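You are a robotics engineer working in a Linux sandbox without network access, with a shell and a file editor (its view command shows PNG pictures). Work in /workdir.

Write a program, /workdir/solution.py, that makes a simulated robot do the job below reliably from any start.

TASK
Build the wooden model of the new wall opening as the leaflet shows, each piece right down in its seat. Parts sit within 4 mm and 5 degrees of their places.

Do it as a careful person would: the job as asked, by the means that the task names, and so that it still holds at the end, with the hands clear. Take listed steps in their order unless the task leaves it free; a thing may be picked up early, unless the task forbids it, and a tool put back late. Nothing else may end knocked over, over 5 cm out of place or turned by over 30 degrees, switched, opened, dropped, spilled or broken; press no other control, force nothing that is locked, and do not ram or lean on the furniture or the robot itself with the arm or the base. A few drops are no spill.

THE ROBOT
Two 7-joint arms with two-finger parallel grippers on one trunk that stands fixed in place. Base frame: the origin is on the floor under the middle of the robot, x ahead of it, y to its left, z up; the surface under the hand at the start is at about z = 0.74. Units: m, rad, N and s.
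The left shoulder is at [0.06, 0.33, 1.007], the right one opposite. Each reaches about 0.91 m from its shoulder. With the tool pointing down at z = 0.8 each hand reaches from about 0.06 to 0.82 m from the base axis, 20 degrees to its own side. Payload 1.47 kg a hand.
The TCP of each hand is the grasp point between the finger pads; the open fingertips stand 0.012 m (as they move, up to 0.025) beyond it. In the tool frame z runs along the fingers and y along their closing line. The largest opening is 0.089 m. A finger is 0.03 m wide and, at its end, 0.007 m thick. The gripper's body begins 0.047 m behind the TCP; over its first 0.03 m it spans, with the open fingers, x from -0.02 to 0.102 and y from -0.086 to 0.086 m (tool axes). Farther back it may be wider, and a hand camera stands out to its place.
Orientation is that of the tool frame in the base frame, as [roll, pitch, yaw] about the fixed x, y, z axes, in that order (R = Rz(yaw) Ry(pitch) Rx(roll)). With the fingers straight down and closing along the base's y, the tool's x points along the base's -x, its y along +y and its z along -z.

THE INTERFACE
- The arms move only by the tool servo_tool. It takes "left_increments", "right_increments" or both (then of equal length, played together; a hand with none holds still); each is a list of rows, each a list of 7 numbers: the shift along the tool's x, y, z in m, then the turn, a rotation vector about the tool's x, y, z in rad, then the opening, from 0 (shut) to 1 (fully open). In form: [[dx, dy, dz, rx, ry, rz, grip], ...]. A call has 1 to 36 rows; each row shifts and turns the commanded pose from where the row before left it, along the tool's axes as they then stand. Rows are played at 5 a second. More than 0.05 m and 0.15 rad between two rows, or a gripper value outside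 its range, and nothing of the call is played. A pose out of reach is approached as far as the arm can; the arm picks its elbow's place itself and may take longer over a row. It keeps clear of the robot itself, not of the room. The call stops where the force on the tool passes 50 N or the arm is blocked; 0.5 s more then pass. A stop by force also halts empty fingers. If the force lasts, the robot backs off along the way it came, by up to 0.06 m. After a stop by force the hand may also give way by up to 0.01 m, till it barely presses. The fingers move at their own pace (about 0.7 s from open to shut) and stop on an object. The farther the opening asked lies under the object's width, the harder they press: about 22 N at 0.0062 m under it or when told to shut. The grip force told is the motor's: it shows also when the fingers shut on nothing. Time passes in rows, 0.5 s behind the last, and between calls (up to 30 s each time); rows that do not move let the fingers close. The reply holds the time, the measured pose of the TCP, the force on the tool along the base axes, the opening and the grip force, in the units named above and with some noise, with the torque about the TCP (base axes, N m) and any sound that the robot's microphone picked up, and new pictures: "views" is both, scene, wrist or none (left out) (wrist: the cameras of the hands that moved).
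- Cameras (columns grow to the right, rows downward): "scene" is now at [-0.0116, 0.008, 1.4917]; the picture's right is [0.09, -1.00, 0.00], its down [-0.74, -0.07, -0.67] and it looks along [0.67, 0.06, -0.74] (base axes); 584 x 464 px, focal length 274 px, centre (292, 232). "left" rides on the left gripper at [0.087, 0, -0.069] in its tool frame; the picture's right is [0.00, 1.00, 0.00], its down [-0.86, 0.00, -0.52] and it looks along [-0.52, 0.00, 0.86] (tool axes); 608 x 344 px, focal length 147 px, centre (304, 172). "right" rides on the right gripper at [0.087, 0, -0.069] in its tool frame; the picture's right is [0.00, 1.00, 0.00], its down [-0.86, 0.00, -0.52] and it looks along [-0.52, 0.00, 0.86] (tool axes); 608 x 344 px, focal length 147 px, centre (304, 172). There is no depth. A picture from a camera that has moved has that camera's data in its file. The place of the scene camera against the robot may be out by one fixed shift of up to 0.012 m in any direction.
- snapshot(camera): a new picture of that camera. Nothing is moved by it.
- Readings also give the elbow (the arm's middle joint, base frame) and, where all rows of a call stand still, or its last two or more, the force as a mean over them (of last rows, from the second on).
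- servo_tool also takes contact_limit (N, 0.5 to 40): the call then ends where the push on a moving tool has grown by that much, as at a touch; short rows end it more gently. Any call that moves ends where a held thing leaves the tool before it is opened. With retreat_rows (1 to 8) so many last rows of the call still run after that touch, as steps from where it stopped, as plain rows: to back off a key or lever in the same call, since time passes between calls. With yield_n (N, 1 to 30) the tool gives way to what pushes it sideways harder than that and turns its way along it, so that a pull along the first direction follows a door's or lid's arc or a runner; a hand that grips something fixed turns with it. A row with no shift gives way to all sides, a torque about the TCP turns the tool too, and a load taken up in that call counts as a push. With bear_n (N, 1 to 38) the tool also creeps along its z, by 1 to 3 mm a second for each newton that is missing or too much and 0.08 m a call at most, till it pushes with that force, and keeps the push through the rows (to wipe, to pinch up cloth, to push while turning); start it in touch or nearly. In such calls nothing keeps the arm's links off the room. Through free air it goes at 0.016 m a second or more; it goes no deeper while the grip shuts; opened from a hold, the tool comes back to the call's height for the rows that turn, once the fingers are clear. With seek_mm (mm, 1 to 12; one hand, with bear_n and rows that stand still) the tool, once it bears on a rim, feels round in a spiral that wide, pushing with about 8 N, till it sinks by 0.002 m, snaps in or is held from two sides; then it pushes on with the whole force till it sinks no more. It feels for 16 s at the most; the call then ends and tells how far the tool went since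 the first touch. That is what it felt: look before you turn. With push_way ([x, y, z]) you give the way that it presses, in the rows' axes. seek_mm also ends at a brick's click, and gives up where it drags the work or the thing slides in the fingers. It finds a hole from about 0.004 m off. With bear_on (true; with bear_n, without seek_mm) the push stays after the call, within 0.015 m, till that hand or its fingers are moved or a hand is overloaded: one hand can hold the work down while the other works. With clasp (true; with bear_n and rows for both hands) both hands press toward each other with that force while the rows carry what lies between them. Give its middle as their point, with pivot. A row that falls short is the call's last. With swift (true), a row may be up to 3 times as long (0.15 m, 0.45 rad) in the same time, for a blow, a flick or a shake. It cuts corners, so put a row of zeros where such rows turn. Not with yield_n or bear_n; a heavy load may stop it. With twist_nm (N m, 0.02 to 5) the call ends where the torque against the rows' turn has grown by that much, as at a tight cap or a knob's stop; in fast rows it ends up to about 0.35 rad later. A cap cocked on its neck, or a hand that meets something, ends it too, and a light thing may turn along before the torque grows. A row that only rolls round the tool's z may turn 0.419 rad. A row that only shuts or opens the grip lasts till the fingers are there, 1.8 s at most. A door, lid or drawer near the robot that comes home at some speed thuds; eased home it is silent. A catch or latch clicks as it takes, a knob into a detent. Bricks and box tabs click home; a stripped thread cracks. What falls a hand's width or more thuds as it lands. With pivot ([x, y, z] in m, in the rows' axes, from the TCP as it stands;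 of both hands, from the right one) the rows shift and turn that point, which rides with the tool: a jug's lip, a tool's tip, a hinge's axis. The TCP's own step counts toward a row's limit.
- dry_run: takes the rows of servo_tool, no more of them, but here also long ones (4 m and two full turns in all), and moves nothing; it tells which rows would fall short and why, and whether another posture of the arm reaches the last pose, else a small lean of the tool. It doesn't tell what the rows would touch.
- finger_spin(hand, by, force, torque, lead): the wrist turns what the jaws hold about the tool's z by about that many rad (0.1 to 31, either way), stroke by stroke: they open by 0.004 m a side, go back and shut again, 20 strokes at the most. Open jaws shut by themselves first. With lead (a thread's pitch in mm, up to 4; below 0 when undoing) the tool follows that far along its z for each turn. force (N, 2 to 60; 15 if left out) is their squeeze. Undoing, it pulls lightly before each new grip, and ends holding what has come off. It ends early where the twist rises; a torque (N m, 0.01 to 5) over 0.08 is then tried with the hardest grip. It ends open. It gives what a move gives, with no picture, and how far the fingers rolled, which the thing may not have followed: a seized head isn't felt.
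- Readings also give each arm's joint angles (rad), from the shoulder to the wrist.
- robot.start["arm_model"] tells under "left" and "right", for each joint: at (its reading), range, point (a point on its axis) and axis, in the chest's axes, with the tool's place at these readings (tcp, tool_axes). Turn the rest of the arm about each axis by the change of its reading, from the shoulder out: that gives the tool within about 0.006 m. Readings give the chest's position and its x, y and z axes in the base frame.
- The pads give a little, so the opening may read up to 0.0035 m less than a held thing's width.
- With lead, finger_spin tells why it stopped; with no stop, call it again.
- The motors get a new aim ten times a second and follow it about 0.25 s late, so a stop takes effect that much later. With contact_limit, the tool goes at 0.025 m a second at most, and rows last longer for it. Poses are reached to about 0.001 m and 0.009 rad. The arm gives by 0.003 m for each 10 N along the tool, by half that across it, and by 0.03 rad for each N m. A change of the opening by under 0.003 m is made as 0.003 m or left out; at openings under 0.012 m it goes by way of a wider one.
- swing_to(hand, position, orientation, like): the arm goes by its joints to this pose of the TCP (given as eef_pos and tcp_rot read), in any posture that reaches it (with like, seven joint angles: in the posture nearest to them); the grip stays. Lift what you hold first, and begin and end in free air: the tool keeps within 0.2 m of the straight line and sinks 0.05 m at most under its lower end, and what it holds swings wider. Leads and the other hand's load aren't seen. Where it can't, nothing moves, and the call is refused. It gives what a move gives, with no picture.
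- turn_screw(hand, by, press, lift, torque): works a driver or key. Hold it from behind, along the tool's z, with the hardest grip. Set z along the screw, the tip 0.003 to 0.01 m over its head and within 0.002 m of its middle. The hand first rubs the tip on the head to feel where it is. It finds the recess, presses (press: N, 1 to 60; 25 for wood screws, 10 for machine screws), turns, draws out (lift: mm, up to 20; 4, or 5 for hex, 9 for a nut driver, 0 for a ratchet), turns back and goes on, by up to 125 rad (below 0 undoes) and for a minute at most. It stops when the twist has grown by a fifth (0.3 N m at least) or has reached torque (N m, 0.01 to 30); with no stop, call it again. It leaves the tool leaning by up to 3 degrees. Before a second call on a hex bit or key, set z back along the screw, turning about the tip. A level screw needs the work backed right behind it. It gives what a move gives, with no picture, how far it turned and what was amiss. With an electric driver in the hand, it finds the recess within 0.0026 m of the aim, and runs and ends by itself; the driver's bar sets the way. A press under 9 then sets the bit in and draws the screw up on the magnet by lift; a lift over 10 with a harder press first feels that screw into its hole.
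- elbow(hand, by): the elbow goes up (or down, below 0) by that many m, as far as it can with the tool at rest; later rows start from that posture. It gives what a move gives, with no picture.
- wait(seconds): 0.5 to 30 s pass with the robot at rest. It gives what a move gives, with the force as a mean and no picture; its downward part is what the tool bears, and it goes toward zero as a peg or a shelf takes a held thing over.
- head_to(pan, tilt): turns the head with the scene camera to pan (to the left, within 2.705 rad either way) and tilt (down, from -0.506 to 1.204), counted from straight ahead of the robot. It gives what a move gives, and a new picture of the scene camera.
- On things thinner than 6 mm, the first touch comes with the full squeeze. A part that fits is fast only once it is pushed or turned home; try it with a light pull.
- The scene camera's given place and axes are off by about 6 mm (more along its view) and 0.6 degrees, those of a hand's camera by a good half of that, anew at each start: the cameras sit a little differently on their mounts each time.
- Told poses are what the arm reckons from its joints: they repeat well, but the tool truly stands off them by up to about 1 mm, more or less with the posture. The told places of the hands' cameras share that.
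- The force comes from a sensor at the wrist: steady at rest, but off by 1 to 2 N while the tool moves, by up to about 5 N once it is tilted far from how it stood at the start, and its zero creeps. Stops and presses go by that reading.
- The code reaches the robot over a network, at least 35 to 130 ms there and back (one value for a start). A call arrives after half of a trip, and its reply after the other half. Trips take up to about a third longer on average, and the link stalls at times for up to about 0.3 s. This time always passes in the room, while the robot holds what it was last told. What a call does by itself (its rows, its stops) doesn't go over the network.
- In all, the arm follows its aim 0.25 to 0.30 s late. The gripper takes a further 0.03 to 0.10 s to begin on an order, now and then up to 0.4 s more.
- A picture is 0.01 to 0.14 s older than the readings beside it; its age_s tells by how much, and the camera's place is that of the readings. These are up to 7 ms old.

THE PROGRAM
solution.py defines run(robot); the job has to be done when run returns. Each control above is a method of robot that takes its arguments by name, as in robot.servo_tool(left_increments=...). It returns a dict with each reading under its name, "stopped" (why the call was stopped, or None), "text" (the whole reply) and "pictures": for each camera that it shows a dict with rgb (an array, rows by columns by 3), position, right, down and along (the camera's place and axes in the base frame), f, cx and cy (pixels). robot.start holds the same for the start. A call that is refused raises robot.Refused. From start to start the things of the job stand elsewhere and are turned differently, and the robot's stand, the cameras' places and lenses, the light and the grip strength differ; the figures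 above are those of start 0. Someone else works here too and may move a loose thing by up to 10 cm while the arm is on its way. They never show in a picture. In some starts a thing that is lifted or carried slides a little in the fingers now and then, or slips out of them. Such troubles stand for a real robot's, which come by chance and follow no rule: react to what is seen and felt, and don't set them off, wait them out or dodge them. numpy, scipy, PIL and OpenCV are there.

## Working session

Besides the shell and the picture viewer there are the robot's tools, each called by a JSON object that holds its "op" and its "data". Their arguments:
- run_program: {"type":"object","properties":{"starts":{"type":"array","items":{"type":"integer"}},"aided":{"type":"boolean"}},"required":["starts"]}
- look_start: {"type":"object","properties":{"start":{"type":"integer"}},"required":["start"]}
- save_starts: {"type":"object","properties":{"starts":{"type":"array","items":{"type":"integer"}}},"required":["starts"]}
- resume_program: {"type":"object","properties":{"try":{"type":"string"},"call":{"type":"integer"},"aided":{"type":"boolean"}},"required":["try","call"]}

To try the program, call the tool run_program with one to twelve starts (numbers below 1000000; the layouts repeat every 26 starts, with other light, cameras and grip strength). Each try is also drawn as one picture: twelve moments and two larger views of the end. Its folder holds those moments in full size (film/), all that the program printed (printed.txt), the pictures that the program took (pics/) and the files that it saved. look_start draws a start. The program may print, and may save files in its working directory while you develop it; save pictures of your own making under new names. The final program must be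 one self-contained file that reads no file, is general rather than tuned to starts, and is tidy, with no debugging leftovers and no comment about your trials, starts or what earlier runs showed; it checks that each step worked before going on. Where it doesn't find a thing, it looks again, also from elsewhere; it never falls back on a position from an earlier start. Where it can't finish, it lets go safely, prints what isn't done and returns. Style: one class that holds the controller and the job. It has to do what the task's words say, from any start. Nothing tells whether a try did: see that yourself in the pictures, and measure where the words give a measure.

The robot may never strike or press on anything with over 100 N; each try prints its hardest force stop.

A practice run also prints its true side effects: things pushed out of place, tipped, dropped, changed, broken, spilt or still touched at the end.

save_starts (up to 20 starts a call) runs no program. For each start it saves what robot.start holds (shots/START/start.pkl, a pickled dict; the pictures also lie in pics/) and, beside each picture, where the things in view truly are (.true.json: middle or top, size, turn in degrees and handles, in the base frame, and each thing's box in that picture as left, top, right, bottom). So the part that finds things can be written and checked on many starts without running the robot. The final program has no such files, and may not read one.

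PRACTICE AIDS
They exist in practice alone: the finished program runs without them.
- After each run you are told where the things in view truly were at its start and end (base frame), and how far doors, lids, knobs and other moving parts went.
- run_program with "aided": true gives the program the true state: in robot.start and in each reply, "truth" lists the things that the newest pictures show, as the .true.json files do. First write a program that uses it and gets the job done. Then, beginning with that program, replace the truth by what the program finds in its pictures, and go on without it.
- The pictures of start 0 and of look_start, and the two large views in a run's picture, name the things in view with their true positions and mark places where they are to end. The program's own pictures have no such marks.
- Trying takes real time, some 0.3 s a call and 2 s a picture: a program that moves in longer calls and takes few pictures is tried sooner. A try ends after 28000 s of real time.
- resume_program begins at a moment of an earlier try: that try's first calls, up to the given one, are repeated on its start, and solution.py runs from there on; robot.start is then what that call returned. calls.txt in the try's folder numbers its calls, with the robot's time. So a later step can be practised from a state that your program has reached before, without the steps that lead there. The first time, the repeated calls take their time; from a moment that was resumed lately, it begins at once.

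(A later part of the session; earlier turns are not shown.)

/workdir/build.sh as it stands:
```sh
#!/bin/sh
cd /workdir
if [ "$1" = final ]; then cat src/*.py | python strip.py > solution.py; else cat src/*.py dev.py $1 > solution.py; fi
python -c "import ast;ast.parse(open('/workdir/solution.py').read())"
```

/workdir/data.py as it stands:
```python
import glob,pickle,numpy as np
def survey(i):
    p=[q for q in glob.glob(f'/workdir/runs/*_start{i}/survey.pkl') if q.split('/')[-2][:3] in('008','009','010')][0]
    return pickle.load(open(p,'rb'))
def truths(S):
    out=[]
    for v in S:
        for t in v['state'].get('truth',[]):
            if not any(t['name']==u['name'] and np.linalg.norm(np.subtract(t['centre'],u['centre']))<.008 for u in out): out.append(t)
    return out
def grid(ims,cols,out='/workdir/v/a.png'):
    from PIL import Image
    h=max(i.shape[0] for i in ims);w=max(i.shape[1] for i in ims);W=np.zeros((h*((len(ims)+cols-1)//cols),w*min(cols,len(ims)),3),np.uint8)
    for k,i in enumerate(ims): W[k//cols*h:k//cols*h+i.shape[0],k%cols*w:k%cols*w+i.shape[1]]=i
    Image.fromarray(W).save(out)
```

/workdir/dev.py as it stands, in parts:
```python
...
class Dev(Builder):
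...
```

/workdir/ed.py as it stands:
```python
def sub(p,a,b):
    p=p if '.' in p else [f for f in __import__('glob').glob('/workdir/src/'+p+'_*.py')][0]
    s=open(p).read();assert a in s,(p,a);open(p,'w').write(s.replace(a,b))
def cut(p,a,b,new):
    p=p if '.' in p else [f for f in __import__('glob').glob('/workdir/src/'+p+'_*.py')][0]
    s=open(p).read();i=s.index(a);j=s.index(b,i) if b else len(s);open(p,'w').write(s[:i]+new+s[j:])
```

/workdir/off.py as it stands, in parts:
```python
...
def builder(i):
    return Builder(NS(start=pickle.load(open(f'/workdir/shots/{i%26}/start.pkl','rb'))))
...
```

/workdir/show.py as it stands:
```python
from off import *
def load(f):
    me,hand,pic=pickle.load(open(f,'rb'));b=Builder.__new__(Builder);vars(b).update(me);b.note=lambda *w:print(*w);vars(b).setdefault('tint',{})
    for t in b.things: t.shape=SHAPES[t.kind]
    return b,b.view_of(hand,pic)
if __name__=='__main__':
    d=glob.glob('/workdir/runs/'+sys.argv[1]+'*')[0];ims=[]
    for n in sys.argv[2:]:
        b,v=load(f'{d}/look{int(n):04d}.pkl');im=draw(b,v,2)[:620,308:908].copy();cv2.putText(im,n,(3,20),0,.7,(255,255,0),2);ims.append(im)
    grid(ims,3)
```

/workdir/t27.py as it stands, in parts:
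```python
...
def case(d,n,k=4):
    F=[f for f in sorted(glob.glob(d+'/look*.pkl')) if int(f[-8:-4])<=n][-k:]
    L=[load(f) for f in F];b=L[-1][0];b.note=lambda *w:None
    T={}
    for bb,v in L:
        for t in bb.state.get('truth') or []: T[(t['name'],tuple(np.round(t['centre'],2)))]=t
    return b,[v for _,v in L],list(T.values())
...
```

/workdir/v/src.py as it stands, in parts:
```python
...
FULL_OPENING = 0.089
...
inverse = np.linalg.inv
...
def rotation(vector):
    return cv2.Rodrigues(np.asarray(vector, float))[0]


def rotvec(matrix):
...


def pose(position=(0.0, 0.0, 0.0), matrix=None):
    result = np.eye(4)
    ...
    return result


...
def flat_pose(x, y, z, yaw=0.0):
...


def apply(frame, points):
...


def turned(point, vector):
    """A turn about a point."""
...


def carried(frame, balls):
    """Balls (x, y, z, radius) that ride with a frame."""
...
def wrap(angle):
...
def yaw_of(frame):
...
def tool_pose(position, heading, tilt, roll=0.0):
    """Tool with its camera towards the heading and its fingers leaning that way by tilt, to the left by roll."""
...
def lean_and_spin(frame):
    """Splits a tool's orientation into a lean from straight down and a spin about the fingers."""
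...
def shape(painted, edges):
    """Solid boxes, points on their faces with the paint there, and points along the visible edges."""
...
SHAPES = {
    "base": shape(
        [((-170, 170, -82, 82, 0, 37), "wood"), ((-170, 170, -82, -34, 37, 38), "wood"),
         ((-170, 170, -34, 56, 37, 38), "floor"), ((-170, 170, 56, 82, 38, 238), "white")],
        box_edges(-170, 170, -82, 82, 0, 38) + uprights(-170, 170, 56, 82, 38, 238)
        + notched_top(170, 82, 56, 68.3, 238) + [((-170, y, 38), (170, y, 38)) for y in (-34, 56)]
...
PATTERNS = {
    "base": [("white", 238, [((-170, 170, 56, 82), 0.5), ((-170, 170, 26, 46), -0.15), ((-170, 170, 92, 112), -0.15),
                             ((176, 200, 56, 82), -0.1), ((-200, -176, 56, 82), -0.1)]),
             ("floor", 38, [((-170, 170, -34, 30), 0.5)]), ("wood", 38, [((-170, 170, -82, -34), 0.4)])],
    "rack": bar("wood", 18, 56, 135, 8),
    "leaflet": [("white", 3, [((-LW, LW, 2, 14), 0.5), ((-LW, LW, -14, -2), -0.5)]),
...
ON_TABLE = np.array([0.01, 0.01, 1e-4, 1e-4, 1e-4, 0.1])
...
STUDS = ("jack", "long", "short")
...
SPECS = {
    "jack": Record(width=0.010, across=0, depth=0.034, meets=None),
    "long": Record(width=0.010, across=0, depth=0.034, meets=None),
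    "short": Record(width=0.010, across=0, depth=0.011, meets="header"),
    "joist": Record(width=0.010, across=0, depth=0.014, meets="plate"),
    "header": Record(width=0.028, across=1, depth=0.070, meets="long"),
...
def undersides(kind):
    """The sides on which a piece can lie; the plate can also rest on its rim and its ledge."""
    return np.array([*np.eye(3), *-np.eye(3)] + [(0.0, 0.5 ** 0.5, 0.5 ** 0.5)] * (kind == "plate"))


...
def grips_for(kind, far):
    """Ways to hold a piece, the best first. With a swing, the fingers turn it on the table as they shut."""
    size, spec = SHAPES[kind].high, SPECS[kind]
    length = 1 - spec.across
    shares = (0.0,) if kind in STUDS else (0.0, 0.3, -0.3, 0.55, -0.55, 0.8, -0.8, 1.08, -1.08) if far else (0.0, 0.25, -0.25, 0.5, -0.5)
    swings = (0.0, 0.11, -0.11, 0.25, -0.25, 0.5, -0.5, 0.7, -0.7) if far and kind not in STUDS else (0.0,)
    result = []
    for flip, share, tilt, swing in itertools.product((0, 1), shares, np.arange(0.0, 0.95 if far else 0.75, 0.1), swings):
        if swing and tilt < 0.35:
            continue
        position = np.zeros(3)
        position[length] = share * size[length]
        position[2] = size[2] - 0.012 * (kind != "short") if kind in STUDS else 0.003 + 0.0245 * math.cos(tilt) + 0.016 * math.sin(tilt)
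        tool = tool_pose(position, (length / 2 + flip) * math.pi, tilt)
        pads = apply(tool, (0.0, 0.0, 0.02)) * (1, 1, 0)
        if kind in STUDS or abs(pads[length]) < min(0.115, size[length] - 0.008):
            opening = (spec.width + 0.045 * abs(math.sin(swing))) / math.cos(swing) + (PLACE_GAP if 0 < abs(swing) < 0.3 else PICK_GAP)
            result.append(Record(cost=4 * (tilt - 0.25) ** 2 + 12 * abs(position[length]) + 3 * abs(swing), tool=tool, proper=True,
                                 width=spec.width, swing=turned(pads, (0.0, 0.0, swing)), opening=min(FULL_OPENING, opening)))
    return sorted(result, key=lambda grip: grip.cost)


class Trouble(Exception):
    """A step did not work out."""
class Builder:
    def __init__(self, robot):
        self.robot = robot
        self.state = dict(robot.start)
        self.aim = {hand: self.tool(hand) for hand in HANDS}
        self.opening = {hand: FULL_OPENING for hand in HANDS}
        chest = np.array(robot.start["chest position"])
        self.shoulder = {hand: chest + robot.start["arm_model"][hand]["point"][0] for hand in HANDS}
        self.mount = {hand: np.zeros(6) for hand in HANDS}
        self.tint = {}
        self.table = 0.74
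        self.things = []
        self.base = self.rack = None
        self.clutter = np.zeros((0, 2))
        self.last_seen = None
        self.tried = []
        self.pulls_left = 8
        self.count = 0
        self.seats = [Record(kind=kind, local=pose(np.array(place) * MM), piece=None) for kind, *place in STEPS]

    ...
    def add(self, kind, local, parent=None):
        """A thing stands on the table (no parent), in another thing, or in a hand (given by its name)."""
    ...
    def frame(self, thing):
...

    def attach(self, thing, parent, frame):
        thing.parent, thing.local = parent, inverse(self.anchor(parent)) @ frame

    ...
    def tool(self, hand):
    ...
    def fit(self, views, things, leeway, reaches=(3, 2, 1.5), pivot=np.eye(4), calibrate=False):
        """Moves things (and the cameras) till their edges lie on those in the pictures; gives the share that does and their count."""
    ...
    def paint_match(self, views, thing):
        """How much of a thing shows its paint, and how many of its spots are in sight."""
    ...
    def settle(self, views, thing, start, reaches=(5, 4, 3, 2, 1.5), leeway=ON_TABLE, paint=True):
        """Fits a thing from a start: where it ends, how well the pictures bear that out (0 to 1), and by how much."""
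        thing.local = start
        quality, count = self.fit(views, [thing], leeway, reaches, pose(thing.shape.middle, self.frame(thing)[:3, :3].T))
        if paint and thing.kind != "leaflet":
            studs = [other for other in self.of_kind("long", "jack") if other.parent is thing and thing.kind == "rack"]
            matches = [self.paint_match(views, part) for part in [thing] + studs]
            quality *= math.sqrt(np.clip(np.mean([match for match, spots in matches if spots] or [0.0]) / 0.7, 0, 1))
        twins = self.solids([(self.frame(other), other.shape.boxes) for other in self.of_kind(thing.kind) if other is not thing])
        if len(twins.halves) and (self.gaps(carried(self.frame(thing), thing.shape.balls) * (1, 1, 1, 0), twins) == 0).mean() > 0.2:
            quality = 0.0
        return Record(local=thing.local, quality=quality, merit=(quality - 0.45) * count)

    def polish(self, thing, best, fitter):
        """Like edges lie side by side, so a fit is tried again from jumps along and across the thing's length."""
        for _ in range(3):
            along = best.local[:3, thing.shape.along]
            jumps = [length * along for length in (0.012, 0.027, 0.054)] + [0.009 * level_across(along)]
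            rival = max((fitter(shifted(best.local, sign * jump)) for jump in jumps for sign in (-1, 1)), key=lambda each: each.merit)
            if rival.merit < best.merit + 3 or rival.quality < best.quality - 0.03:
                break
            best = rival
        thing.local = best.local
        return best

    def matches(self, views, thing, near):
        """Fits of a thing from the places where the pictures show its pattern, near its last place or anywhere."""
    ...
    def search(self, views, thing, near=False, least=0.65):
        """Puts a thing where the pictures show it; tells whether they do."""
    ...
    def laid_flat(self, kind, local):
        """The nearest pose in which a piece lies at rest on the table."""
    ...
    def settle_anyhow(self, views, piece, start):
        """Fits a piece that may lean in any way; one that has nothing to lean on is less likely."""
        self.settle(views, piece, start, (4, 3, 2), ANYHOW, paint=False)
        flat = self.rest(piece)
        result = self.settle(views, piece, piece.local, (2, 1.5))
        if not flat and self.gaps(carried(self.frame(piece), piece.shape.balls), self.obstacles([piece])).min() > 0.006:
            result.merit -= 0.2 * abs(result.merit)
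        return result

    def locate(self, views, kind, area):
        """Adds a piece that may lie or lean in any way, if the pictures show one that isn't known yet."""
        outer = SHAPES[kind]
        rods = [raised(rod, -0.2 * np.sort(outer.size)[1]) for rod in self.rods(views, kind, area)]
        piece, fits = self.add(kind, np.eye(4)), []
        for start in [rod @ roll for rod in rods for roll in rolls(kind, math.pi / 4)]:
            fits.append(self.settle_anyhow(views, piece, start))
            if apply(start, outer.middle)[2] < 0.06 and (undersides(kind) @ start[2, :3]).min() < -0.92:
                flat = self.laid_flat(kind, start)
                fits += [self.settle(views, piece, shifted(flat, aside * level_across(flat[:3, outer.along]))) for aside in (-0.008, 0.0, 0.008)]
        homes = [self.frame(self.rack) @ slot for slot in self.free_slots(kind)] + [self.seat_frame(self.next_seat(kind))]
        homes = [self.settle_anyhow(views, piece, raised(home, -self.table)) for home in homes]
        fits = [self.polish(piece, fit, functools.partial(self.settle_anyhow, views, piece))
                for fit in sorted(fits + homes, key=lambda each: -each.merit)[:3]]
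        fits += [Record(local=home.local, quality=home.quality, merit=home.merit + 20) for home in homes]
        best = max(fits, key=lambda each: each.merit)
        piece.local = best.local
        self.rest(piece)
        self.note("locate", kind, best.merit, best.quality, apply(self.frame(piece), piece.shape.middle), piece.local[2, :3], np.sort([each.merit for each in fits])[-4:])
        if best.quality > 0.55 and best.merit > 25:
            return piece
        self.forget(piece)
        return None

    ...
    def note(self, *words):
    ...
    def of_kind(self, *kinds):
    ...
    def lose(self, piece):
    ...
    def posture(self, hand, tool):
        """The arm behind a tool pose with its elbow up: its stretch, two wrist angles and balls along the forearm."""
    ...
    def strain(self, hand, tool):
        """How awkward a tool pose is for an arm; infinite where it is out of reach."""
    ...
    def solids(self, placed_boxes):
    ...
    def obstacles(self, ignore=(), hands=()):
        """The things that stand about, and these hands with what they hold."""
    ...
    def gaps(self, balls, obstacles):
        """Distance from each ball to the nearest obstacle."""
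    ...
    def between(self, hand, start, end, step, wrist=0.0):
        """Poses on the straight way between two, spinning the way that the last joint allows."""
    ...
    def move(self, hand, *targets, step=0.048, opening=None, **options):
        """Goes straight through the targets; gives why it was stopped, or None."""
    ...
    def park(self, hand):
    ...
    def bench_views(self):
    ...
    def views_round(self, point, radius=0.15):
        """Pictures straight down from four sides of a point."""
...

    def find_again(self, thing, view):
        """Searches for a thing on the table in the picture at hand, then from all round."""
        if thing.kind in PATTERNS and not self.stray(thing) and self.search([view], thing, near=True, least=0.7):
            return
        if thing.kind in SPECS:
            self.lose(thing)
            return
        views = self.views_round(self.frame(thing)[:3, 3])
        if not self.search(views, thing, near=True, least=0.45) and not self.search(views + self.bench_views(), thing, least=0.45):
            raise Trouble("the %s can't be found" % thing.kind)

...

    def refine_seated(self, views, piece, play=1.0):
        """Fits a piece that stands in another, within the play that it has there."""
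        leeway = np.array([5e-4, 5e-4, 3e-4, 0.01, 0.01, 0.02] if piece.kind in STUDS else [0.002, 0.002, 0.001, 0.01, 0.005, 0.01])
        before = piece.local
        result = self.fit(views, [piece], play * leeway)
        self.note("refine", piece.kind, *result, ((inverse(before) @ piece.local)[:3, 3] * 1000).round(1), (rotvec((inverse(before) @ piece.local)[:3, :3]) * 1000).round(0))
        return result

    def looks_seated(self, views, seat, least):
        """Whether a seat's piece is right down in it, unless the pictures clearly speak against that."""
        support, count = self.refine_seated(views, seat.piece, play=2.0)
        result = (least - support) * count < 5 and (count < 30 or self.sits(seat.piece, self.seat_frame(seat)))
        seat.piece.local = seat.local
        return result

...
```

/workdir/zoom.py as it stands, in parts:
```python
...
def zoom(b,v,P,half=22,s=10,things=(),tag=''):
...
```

View /workdir/v/a.png

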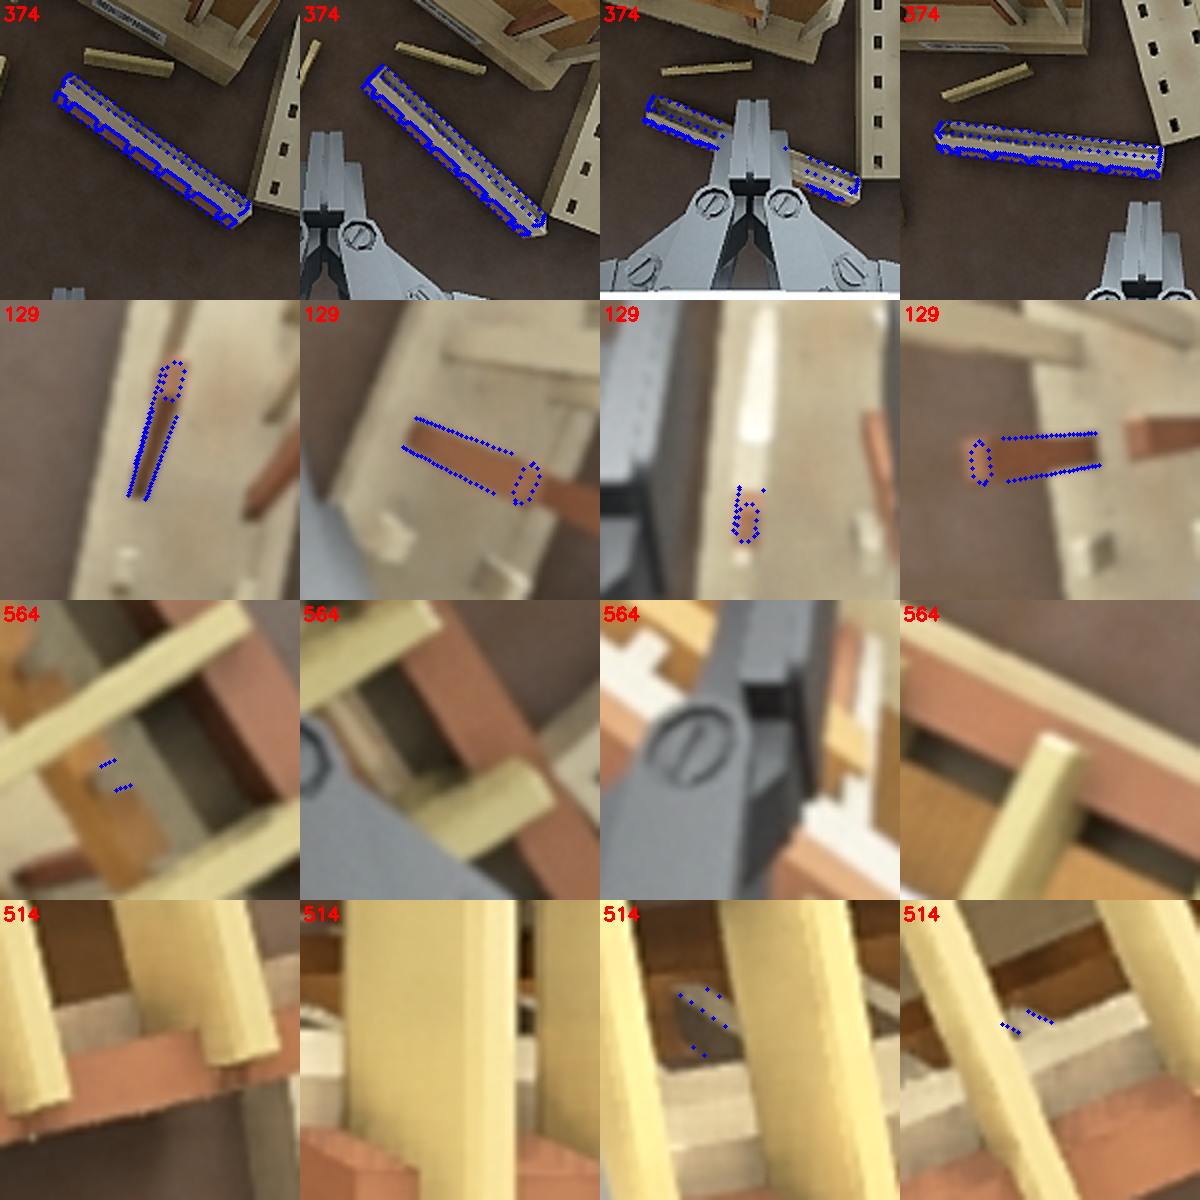

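```bash
cd /workdir && export OMP_NUM_THREADS=1 OPENBLAS_NUM_THREADS=1; cat > t29.py <<'E'
from t27 import *
from zoom import zoom
b,V,T=case('runs/018_start11',374);p=b.add('plate',np.eye(4));R=[]
for yaw in (82,262):
    L=b.laid_flat('plate',flat_pose(.508,-.201,0,math.radians(yaw))@pose((0,0,0),rotation((-math.radians(135),0,0))));L[:2,3]+=(.508,-.201)-apply(L,p.shape.middle)[:2]
    r=b.settle(V,p,L);R.append(r);print(yaw,r.quality,r.merit,b.paint_match(V,p),apply(b.frame(p),p.shape.middle),b.fit(V,[p],ON_TABLE))
p.local=max(R,key=lambda r:r.merit).local;ims=[]
for v in (V[0],V[3]):
    for x in (-.13,0.13):
        ims+= [zoom(b,v,apply(b.frame(p),(x,0,.01)),18,8,t) for t in ([],[p])]
grid(ims,4)
E
python t29.py
```

```text
82 0.9735315592036027 247.10689594410047 (np.float32(0.915422), 361) [ 0.51 -0.2   0.75] (0.97141919859505, 472.0)
262 0.743608443624816 137.49186292924523 (np.float32(0.47640827), 361) [ 0.51 -0.2   0.75] (0.9118765956552024, 468.28263756172515)
```

View /workdir/v/a.png

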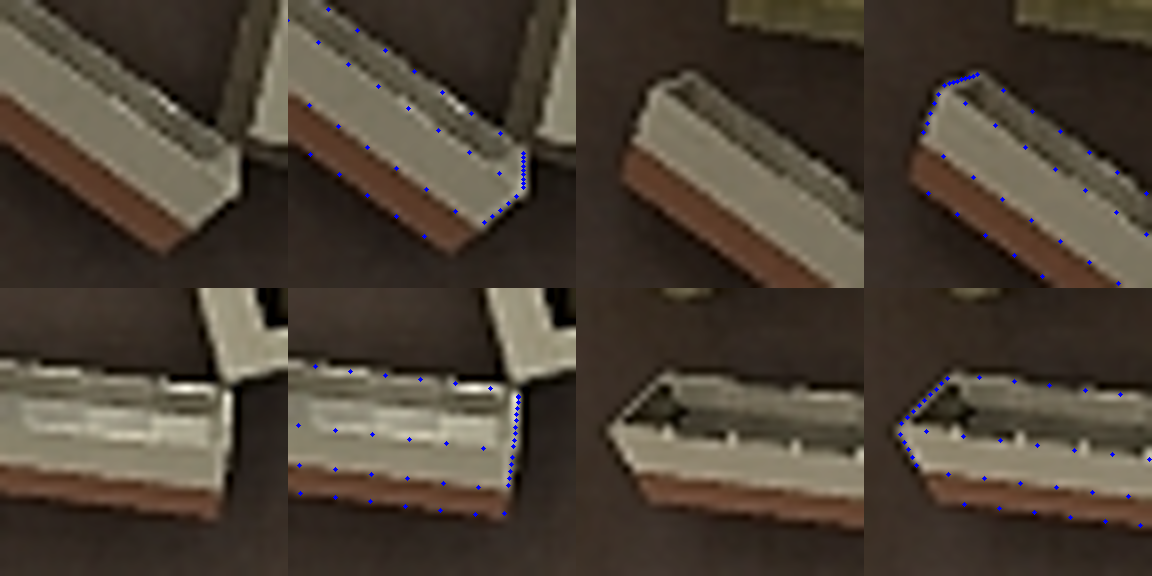

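```bash
cd /workdir && export OMP_NUM_THREADS=1 OPENBLAS_NUM_THREADS=1; cat > v/e.py <<'E'
from ed import *
sub('b','''    return np.array([*np.eye(3), *-np.eye(3)] + [(0.0, 0.5 ** 0.5, 0.5 ** 0.5)] * (kind == "plate"))''',
'''    axes = np.delete(np.eye(3), SHAPES[kind].along, axis=0)
    return np.array([*axes, *-axes] + [(0.0, 0.5 ** 0.5, 0.5 ** 0.5)] * (kind == "plate"))''')
sub('c','merit=(quality - 0.45) * count)','merit=(quality - 0.45) * math.sqrt(count))')
sub('c','if rival.merit < best.merit + 3 or rival.quality < best.quality - 0.03:','if rival.merit < best.merit + 0.15 or rival.quality < best.quality - 0.03:')
sub('c','merit=home.merit + 20)','merit=home.merit + 1.5)')
sub('c','best.merit > 25:','best.merit > 2.6:')
cut('f','''    def find_again(self''','''    def refine_seated''','''    def find_again(self, thing):
        """Searches for the model or the rack from all round; a piece is hunted for later."""
        if thing.kind in SPECS:
            self.lose(thing)
            return
        views = self.views_round(self.frame(thing)[:3, 3])
        if not self.search(views, thing, near=True, least=0.45) and not self.search(views + self.bench_views(), thing, least=0.45):
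            raise Trouble("the %s can't be found" % thing.kind)

    def confirm(self, view, thing):
        """Refines the place of a thing that rests on something. If it is no longer there, finds it and gives False."""
        before, stray = thing.local, self.stray(thing)
        fitter = functools.partial(self.settle, [view], thing, paint=thing.kind in SPECS and not stray)
        near, far = fitter(before, (2, 1.5)), fitter(before)
        best = far if far.quality > near.quality + 0.05 else near
        if best.quality < 0.75 and thing.kind in PATTERNS and not stray:
            thing.local = before
            rivals = [fitter(rival.local) for rival in self.matches([view], thing, near=True)]
            best = max([best] + [rival for rival in rivals if rival.quality > best.quality + 0.1], key=lambda each: each.merit)
        if best.quality < 0.8 or thing.kind == "plate":
            best = self.polish(thing, best, fitter)
        self.note("confirm", thing.kind, near.quality, far.quality, best.quality, (best.local - before)[:2, 3] * 1000, round(wrap(yaw_of(best.local) - yaw_of(before)) * 1000))
        moved = np.abs(apply(best.local, thing.shape.corners) - apply(before, thing.shape.corners)).max() > 0.012
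        if best.quality > (0.7 if moved else 0.55):
            thing.local = best.local
            return not moved
        # What has been found at the same place again from all round is there, whatever this one picture shows.
        thing.local, middle = before, apply(before, thing.shape.middle)
        if any(np.linalg.norm(middle - doubted) < 0.005 for doubted in self.doubts):
            return True
        self.doubts = self.doubts[-1:] + [middle]
        self.find_again(thing)
        return False

''')
sub('c','''        self.tried = []
''','''        self.tried = []
        self.doubts = []
''')
E
PYTHONPATH=. python v/e.py; sed -i "s/vars(b).setdefault('tint',{})/vars(b).setdefault('tint',{});vars(b).setdefault('doubts',[])/" show.py;  (timeout 570 python t27.py 0 2 > v/l0.txt 2>&1 &  timeout 570 python t27.py 1 2 > v/l1.txt 2>&1; wait); sort v/l0.txt v/l1.txt | cut -c1-150 | grep -v "new 0.9.*err \[[- ]*[012]\. *-\?[012]\. *-\?[012]\.\]"
```

```text
018_start10:119 jack old 0.71 new 0.76/6 tilt 0 (true 0) err [-1.  1. -0.] 4s
018_start10:129 jack old 0.69 new 0.74/6 tilt 0 (true 0) err [-0.  1. -0.] 3s
018_start10:141 jack old 0.73 new 0.73/6 tilt 0 (true 0) err [-1.  1. -0.] 4s
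018_start10:151 jack old 0.70 new 0.74/6 tilt 0 (true 0) err [-0.  1. -0.] 4s
018_start11:465 joist old 0.76 new 0.88/6 tilt 82 (true 82) err [-0.  1.  0.] 4s
018_start11:588 joist old 0.96 new 0.96/9 tilt 90 (true 61) err [ 294. -238.  135.] 3s
018_start14:240 long old 0.89 new 0.92/8 tilt 90 (true 90) err [ 1. -6. -0.] 5s
018_start7:437 joist old 0.87 new 0.84/5 tilt 0 NO TRUTH [0.55 0.14 0.75] 3s
018_start7:447 joist old 0.90 new 0.91/8 tilt 0 NO TRUTH [0.54 0.14 0.75] 4s
019_start10:564 short old 0.45 new 0.49/2 NONE [([0.402, -0.054, 0.927], 0)] 3s
019_start10:582 short old 0.67 new 0.88/3 tilt 75 (true 0) err [-5. 10. 48.] 4s
019_start11:218 jack old 0.87 new 0.87/6 tilt 90 (true 90) err [ 0. -0.  0.] 3s
019_start11:579 joist old 0.84 new 0.92/7 tilt 4 (true 0) err [-0.  1. -4.] 4s
019_start11:590 joist old 0.80 new 0.81/6 tilt 0 (true 0) err [-0.  1.  1.] 4s
019_start14:487 short old 0.42 new 0.54/2 NONE [([0.622, -0.029, 0.927], 1)] 3s
019_start14:505 short old 0.53 new 0.74/3 tilt 1 (true 1) err [ 1. -0. -1.] 3s
019_start14:514 short old 0.62 new 0.43/1 NONE [([0.622, -0.029, 0.927], 1)] 3s
019_start14:523 short old 0.48 new 0.51/2 NONE [([0.622, -0.029, 0.927], 1)] 4s
021_start36:753 header old 0.65 new 0.89/10 tilt 0 (true 0) err [ 1.  1. -0.] 5s
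021_start36:819 header old 0.51 new 0.89/11 tilt 0 (true 0) err [ 1.  1. -0.] 6s
021_start36:836 header old 0.91 new 0.52/0 NONE [([0.648, 0.334, 0.754], 0)] 4s
021_start42:30 plate old 0.55 new 0.78/10 tilt 0 (true 0) err [ 2. -0. -1.] 10s
021_start42:48 plate old 0.66 new 0.86/11 tilt 0 (true 0) err [ 2. -1. -1.] 8s
021_start42:62 plate old 0.51 new 0.74/9 tilt 0 (true 0) err [ 2. -0. -1.] 11s
021_start42:80 plate old 0.64 new 0.87/12 tilt 0 (true 0) err [ 2. -1. -1.] 8s
021_start44:393 joist old 0.89 new 0.85/5 tilt 81 (true 104) err [1. 1. 1.] 3s
021_start51:362 joist old 0.95 new 0.95/10 tilt 0 NO TRUTH [0.55 0.33 0.75] 4s
021_start51:479 joist old 0.72 new 0.75/4 tilt 7 (true 6) err [ 0. -2. -0.] 3s
```

```bash
cd /workdir && export OMP_NUM_THREADS=1 OPENBLAS_NUM_THREADS=1; cat > v/e.py <<'E'
from ed import *
sub('c','''        twins = self.solids([(self.frame(other), other.shape.boxes) for other in self.of_kind(thing.kind) if other is not thing])
        if len(twins.halves) and (self.gaps(carried(self.frame(thing), thing.shape.balls) * (1, 1, 1, 0), twins) == 0).mean() > 0.2:
''','''        others = self.solids([(self.frame(other), other.shape.boxes) for other in self.of_kind("joist", *STUDS) if other is not thing])
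        if thing.kind in SPECS and len(others.halves) and (self.gaps(self.body(thing) * (1, 1, 1, 0), others) == 0).mean() > 0.2:
''')
sub('c','self.gaps(carried(self.frame(piece), piece.shape.balls), self.obstacles([piece]))','self.gaps(self.body(piece), self.obstacles([piece]))')
sub('c','''    def attach(self''','''    def body(self, thing):
        return carried(self.frame(thing), thing.shape.balls)

    def attach(self''')
sub('f','''        support, count = self.refine_seated(views, seat.piece, play=2.0)
''','''        if seat.kind == "plate":
            fitter = functools.partial(self.settle, views, seat.piece, reaches=(2, 1.5))
            self.polish(seat.piece, fitter(seat.local), fitter)
        support, count = self.refine_seated(views, seat.piece, play=2.0)
''')
sub('b','''            result.append(Record(cost=4 * (tilt - 0.25) ** 2 + 12 * abs(position[length]) + 3 * abs(swing), tool=tool, proper=True,
                                 width=spec.width, swing=turned(pads, (0.0, 0.0, swing)), opening=min(FULL_OPENING, opening)))''',
'''            onto_ledge = kind == "plate" and swing * (1 - 2 * flip) < -0.3
            cost = 4 * (tilt - 0.25) ** 2 + 12 * abs(position[length]) + 3 * abs(swing) + 2 * onto_ledge
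            result.append(Record(cost=cost, tool=tool, proper=True, width=spec.width, swing=turned(pads, (0.0, 0.0, swing)),
                                 opening=min(FULL_OPENING, opening)))''')
E
PYTHONPATH=. python v/e.py; python - <<'E'
from show import *
b,v=load('runs/021_start44/look0056.pkl');p=b.of_kind('plate')[0];print((inverse(b.frame(p))@b.tool('right')).round(2))
E
cat > x_dry.py <<'E'
def run(robot):
    global LOG,TRACE
    TRACE=open('trace.txt','w');LOG=open('log.txt','w');b=Dev(robot);R=[]
    b.park('right');b.move('left',tool_pose((0.40,0.1,1.12),-0.5,0.3));k=0
    for z in (0.80,0.98,1.2):
      for y in (0.45,0.33,0.2,0.1,0.0,-0.1,-0.2,-0.26):
        for head,tilt in ((0.0,0.5),(0.0,0.1),(-1.2,0.4),(1.0,0.4),(-2.4,0.4)):
            T=[tool_pose((x,y,z),head,tilt) for x in np.arange(0.42,0.09,-0.015)]
            P=[b.aim['left']]+b.between('left',b.aim['left'],T[0],0.08)[2::3]+T
            C=[inverse(p)@q for p,q in zip(P,P[1:])]
            r=robot.dry_run(left_increments=[[*map(float,c[:3,3]),*map(float,rotvec(c[:3,:3])),1.0] for c in C])
            R.append((P,{k:x for k,x in r.items() if k!='pictures'}))
    pickle.dump(R,open('dry.pkl','wb'));print(R[20][1]['text'][:600])
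E
./build.sh x_dry.py
```

```text
[[ 0.67 -0.64  0.37  0.  ]
 [-0.56 -0.77 -0.31  0.  ]
 [ 0.48 -0.   -0.88  0.08]
 [ 0.    0.    0.    1.  ]]
```

{"op": "run_program", "data": {"starts": [0]}}

```text
start 0: the program ran to its end; ended at 19 s after 122 calls; force stops 0; side effects: none; picture: runs/022_start0/film.png
truly, at the start (base frame, m): model floor and wall middle [0.637, -0.01, 0.859], turned -90.0 degrees; long model stud middle [0.729, -0.341, 0.849], turned -101.0 degrees; long model stud middle [0.742, -0.278, 0.849], turned -101.0 degrees; long model stud middle [0.674, -0.33, 0.849], turned -101.0 degrees; long model stud middle [0.687, -0.267, 0.849], turned -101.0 degrees; model jack stud middle [0.619, -0.319, 0.814], turned -101.0 degrees; model jack stud middle [0.632, -0.256, 0.814], turned -101.0 degrees; short model stud middle [0.564, -0.308, 0.771], turned -101.0 degrees; short model stud middle [0.577, -0.246, 0.771], turned -101.0 degrees; short model stud middle [0.522, -0.235, 0.771], turned -101.0 degrees; model header middle [0.696, 0.32, 0.754], turned -100.0 degrees; model top plate middle [0.482, -0.013, 0.756], turned -88.0 degrees; model joist middle [0.362, 0.039, 0.751], turned -15.0 degrees; model joist middle [0.403, 0.289, 0.751], turned 22.0 degrees; model joist middle [0.551, 0.508, 0.751], turned -136.0 degrees; model joist middle [0.509, 0.307, 0.751], turned -28.0 degrees
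truly, at the end (base frame, m): model floor and wall middle [0.637, -0.01, 0.859], turned -90.0 degrees; long model stud middle [0.729, -0.341, 0.849], turned -101.0 degrees; long model stud middle [0.742, -0.278, 0.849], turned -101.0 degrees; long model stud middle [0.674, -0.33, 0.849], turned -101.0 degrees; long model stud middle [0.687, -0.267, 0.849], turned -101.0 degrees; model jack stud middle [0.619, -0.319, 0.814], turned -101.0 degrees; model jack stud middle [0.632, -0.256, 0.814], turned -101.0 degrees; short model stud middle [0.564, -0.308, 0.771], turned -101.0 degrees; short model stud middle [0.577, -0.246, 0.771], turned -101.0 degrees; short model stud middle [0.522, -0.235, 0.771], turned -101.0 degrees; model header middle [0.696, 0.32, 0.754], turned -100.0 degrees; model top plate middle [0.482, -0.013, 0.756], turned -88.0 degrees; model joist middle [0.362, 0.039, 0.751], turned -15.0 degrees; model joist middle [0.403, 0.289, 0.751], turned 22.0 degrees; model joist middle [0.551, 0.508, 0.751], turned -136.0 degrees; model joist middle [0.509, 0.307, 0.751], turned -28.0 degrees
every row is in reach
```

```bash
cd /workdir && export OMP_NUM_THREADS=1 OPENBLAS_NUM_THREADS=1; python - <<'E'
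from off import *
import re,collections
R=pickle.load(open('runs/022_start0/dry.pkl','rb'));b=builder(0)
bad=[r for r in R if 'every row' not in r[1]['text']]
print(len(bad),len(R));print(bad[0][1]['text'][:700]);print(bad[-1][1]['text'][:700])
print(collections.Counter(re.sub(r'[\d.]+','N',l)[:100] for r in bad for l in r[1]['text'].split('\n')).most_common(8))
E
```

```text
55 120
left hand would fall short: row 21, 22, 23, 24 (row 21: the arm would meet the robot's body; short by 0.014 m and 0.0 rad; no clear posture reaches the last pose from here; it does with the tool turned by [-0.332, -0.367, -0.175] rad about the base axes)
left hand would fall short: row 5, 6, 7, 8, 9, 10, 11, 12, 13, 14, 15, 16, 17 (row 5: the arm is stretched; short by 0.054 m and 0.279 rad; another posture of the arm reaches the last pose)
[("left hand would fall short: row N, N, N, N, N, N, N (row N: the arm would meet the robot's body; sho", 4), ('left hand would fall short: row N, N, N, N, N, N (row N: the arm would meet the other arm; short by ', 4), ("left hand would fall short: row N, N, N, N (row N: the arm would meet the robot's body; short by N m", 3), ("left hand would fall short: row N, N, N (row N: the arm would meet the robot's body; short by N m an", 3), ("left hand would fall short: row N (row N: the arm would meet the robot's body; short by N m and N ra", 3), ('left hand would fall short: row N, N, N, N, N, N, N (row N: the arm would meet the other arm; short ', 3), ('left hand would fall short: row N, N, N, N, N, N, N, N, N, N, N, N, N, N, N, N, N, N, N, N, N, N, N ', 3), ('left hand would fall short: row N, N, N, N, N, N, N, N, N, N, N, N, N (row N: the arm would meet the', 2)]
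```

```bash
cd /workdir && export OMP_NUM_THREADS=1 OPENBLAS_NUM_THREADS=1; cat > t30.py <<'E'
from off import *
import re
R=pickle.load(open('runs/022_start0/dry.pkl','rb'));b=builder(0)
for P,r in R:
    t=r['text'];T=P[-1]
    m=re.search(r'\(row (\d+): ([^;]*)',t)
    if m:
        F=P[int(m[1])];a=b.posture('left',F);l,s=lean_and_spin(F)
        if b.strain('left',F)<math.inf: print(F[:3,3],'h%.1f t%.1f'%(s,np.linalg.norm(l)),m[2][8:],'str %.2f spin %.1f bend %.2f'%(a.stretch,a.spin,a.bend),'wrist',a.balls[0,:3],'top',F[:3,3]-.247*F[:3,2])
E
python t30.py
```

```text
[ 0.19 -0.1   0.8 ] h1.0 t0.4 would meet the other arm str 0.45 spin 2.4 bend 1.03 wrist [ 0.12 -0.11  1.05] top [ 0.14 -0.18  1.03]
[ 0.28 -0.2   0.8 ] h0.0 t0.5 would meet the other arm str 0.46 spin 1.4 bend 0.63 wrist [ 0.15 -0.13  1.01] top [ 0.17 -0.2   1.02]
[ 0.18 -0.2   0.8 ] h0.0 t0.1 would meet the other arm str 0.46 spin 1.4 bend 0.72 wrist [ 0.14 -0.13  1.04] top [ 0.16 -0.2   1.05]
[ 0.22 -0.2   0.8 ] h1.0 t0.4 would meet the other arm str 0.55 spin 2.3 bend 1.22 wrist [ 0.15 -0.21  1.05] top [ 0.17 -0.28  1.03]
[ 0.3  -0.26  0.8 ] h0.0 t0.5 would meet the other arm str 0.53 spin 1.4 bend 0.75 wrist [ 0.17 -0.19  1.01] top [ 0.18 -0.26  1.02]
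[ 0.19 -0.26  0.8 ] h0.0 t0.1 would meet the other arm str 0.53 spin 1.4 bend 0.84 wrist [ 0.16 -0.19  1.04] top [ 0.17 -0.26  1.05]
[ 0.16 -0.26  0.8 ] h-1.2 t0.4 would meet the other arm str 0.43 spin 0.2 bend 0.20 wrist [ 0.12 -0.1   1.  ] top [ 0.13 -0.17  1.03]
[ 0.15 -0.26  0.8 ] h-2.4 t0.4 would meet the other arm str 0.47 spin -1.1 bend 0.55 wrist [ 0.2  -0.12  1.02] top [ 0.22 -0.2   1.03]
[0.13 0.45 0.98] h0.0 t0.5 would meet the robot's body str 0.20 spin -1.2 bend 2.48 wrist [-0.01  0.38  1.18] top [0.02 0.45 1.2 ]
[0.1  0.45 0.98] h0.0 t0.1 would meet the robot's body str 0.22 spin -1.2 bend 1.72 wrist [0.06 0.38 1.22] top [0.08 0.45 1.23]
[0.15 0.33 0.98] h0.0 t0.1 would meet the robot's body str 0.21 spin 0.0 bend -1.97 wrist [0.05 0.33 1.22] top [0.13 0.33 1.23]
[0.19 0.33 0.98] h-1.2 t0.4 would meet the robot's body str 0.21 spin -1.3 bend 2.11 wrist [0.09 0.41 1.2 ] top [0.16 0.42 1.21]
[0.19 0.33 0.98] h1.0 t0.4 would meet the robot's body str 0.20 spin 1.1 bend 2.41 wrist [0.07 0.26 1.19] top [0.14 0.25 1.21]
[0.16 0.33 0.98] h-2.4 t0.4 would meet the robot's body str 0.25 spin -2.4 bend 1.87 wrist [0.16 0.4  1.23] top [0.24 0.39 1.21]
[0.13 0.2  0.98] h0.0 t0.5 would meet the robot's body str 0.20 spin 1.2 bend 2.20 wrist [-0.01  0.27  1.18] top [0.02 0.2  1.2 ]
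[0.12 0.2  0.98] h-2.4 t0.4 would meet the robot's body str 0.21 spin -1.4 bend 1.94 wrist [0.15 0.33 1.2 ] top [0.19 0.26 1.21]
[ 0.1  -0.1   0.98] h0.0 t0.5 would meet the other arm str 0.41 spin 1.5 bend 1.15 wrist [-0.02 -0.02  1.19] top [-0.01 -0.1   1.2 ]
[ 0.12 -0.1   0.98] h1.0 t0.4 would meet the other arm str 0.49 spin 2.4 bend 1.52 wrist [ 0.05 -0.11  1.23] top [ 0.07 -0.18  1.21]
[ 0.21 -0.2   0.98] h0.0 t0.5 would meet the other arm str 0.49 spin 1.4 bend 1.09 wrist [ 0.08 -0.13  1.19] top [ 0.09 -0.2   1.2 ]
[ 0.16 -0.2   0.98] h0.0 t0.1 would meet the other arm str 0.51 spin 1.4 bend 1.17 wrist [ 0.13 -0.13  1.22] top [ 0.14 -0.2   1.23]
[ 0.19 -0.2   0.98] h-1.2 t0.4 would meet the other arm str 0.42 spin 0.1 bend 0.60 wrist [ 0.14 -0.04  1.18] top [ 0.16 -0.11  1.21]
[ 0.18 -0.2   0.98] h1.0 t0.4 would meet the other arm str 0.59 spin 2.3 bend 1.65 wrist [ 0.11 -0.21  1.23] top [ 0.13 -0.28  1.21]
[ 0.15 -0.2   0.98] h-2.4 t0.4 would meet the other arm str 0.46 spin -1.1 bend 0.92 wrist [ 0.2  -0.06  1.19] top [ 0.22 -0.14  1.21]
[ 0.22 -0.26  0.98] h0.0 t0.5 would meet the other arm str 0.55 spin 1.4 bend 1.17 wrist [ 0.09 -0.19  1.19] top [ 0.11 -0.26  1.2 ]
[ 0.18 -0.26  0.98] h0.0 t0.1 would meet the other arm str 0.57 spin 1.4 bend 1.26 wrist [ 0.14 -0.19  1.22] top [ 0.16 -0.26  1.23]
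[ 0.21 -0.26  0.98] h-1.2 t0.4 would meet the other arm str 0.48 spin 0.1 bend 0.65 wrist [ 0.16 -0.1   1.18] top [ 0.18 -0.17  1.21]
[ 0.18 -0.26  0.98] h-2.4 t0.4 would meet the other arm str 0.52 spin -1.1 bend 1.00 wrist [ 0.23 -0.12  1.19] top [ 0.25 -0.2   1.21]
```

```bash
cd /workdir && export OMP_NUM_THREADS=1 OPENBLAS_NUM_THREADS=1; python - <<'E'
import glob,re,numpy as np
for d in sorted(glob.glob('/workdir/runs/021_start*')):
    o=[]
    for l in open(d+'/trace.txt'):
        m=re.match(r'(\d+) \S+ (\w) rows\d+ (\[.*?\]) q(\[.*?\]) el(\[.*?\])',l)
        p,q,e=eval(m[3]),eval(m[4]),eval(m[5])
        if abs(p[0]-.3)<.03 and abs(abs(p[1])-.54)<.03 and p[2]>1.1 and int(m[1])<600: o.append('%.1f/%.2f'%(q[2],abs(e[1])))
    print(d[-2:],' '.join(o[:18]))
E
```

```text
26 -0.4/0.34 -0.5/0.37 -0.3/0.32 -0.4/0.32 -0.5/0.39 -0.6/0.56 -0.2/0.27 -0.6/0.57
28 -0.4/0.33 -0.5/0.38 -0.3/0.31 -0.1/0.24 -0.4/0.32 -0.2/0.27 -0.5/0.35 -0.3/0.31 -0.6/0.42 -0.4/0.33 -0.6/0.48 -0.1/0.25 -0.3/0.30
30 -0.5/0.37 -0.6/0.42 -0.5/0.36 -0.5/0.36 -0.6/0.42 -0.6/0.44 -0.6/0.44 -0.6/0.43 -0.6/0.42 -0.5/0.38 -0.5/0.39
35 -0.3/0.31 -0.5/0.39 -0.5/0.40 0.3/0.18 -0.4/0.32 -0.4/0.32 -2.8/0.18 -0.5/0.37 -0.5/0.37 -0.5/0.37 -0.5/0.37 -0.4/0.33
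36 -0.3/0.31 -0.6/0.45 -0.3/0.31 -0.6/0.57 -0.3/0.29 -0.6/0.57 -0.1/0.25 -2.8/0.18 0.1/0.21 -0.6/0.59 -0.5/0.35 -0.6/0.57 -0.4/0.32 -0.6/0.57 -0.3/0.30 -0.6/0.56 -0.1/0.26 -0.6/0.57
42 -0.4/0.32 -0.6/0.47 -0.1/0.25 -0.6/0.58 -0.0/0.24 -0.6/0.58 0.1/0.21 -2.9/0.19 -0.1/0.25 -0.4/0.32 0.1/0.22 -0.6/0.42 -0.3/0.30 -0.5/0.35 -0.2/0.27 -0.6/0.45 0.1/0.22 -0.6/0.45
44 -0.5/0.36 -0.5/0.38 -0.4/0.33 -2.9/0.19 -0.5/0.36 -0.1/0.25 -0.6/0.54 -0.5/0.39 -0.1/0.25 -0.6/0.53 0.2/0.19 0.1/0.21 0.1/0.23 0.1/0.22 0.0/0.23 -0.0/0.25 -0.0/0.23 -0.0/0.24
45 -0.4/0.35 -0.5/0.38 -0.4/0.32 -0.4/0.34 -0.2/0.28 -0.3/0.31 -0.4/0.35 -0.3/0.30 -0.4/0.32
48 -0.5/0.36 -0.6/0.52 -0.3/0.31 -0.2/0.26 -0.3/0.29 -0.1/0.25 -0.5/0.39 -0.5/0.40
51 -0.4/0.34 -0.6/0.46 -0.5/0.39 -0.5/0.35 -0.5/0.39 2.5/0.55 -0.1/0.26 -0.5/0.37 -0.5/0.37 -0.5/0.36 -0.6/0.42 -0.4/0.33 -0.6/0.42 -0.3/0.31
```

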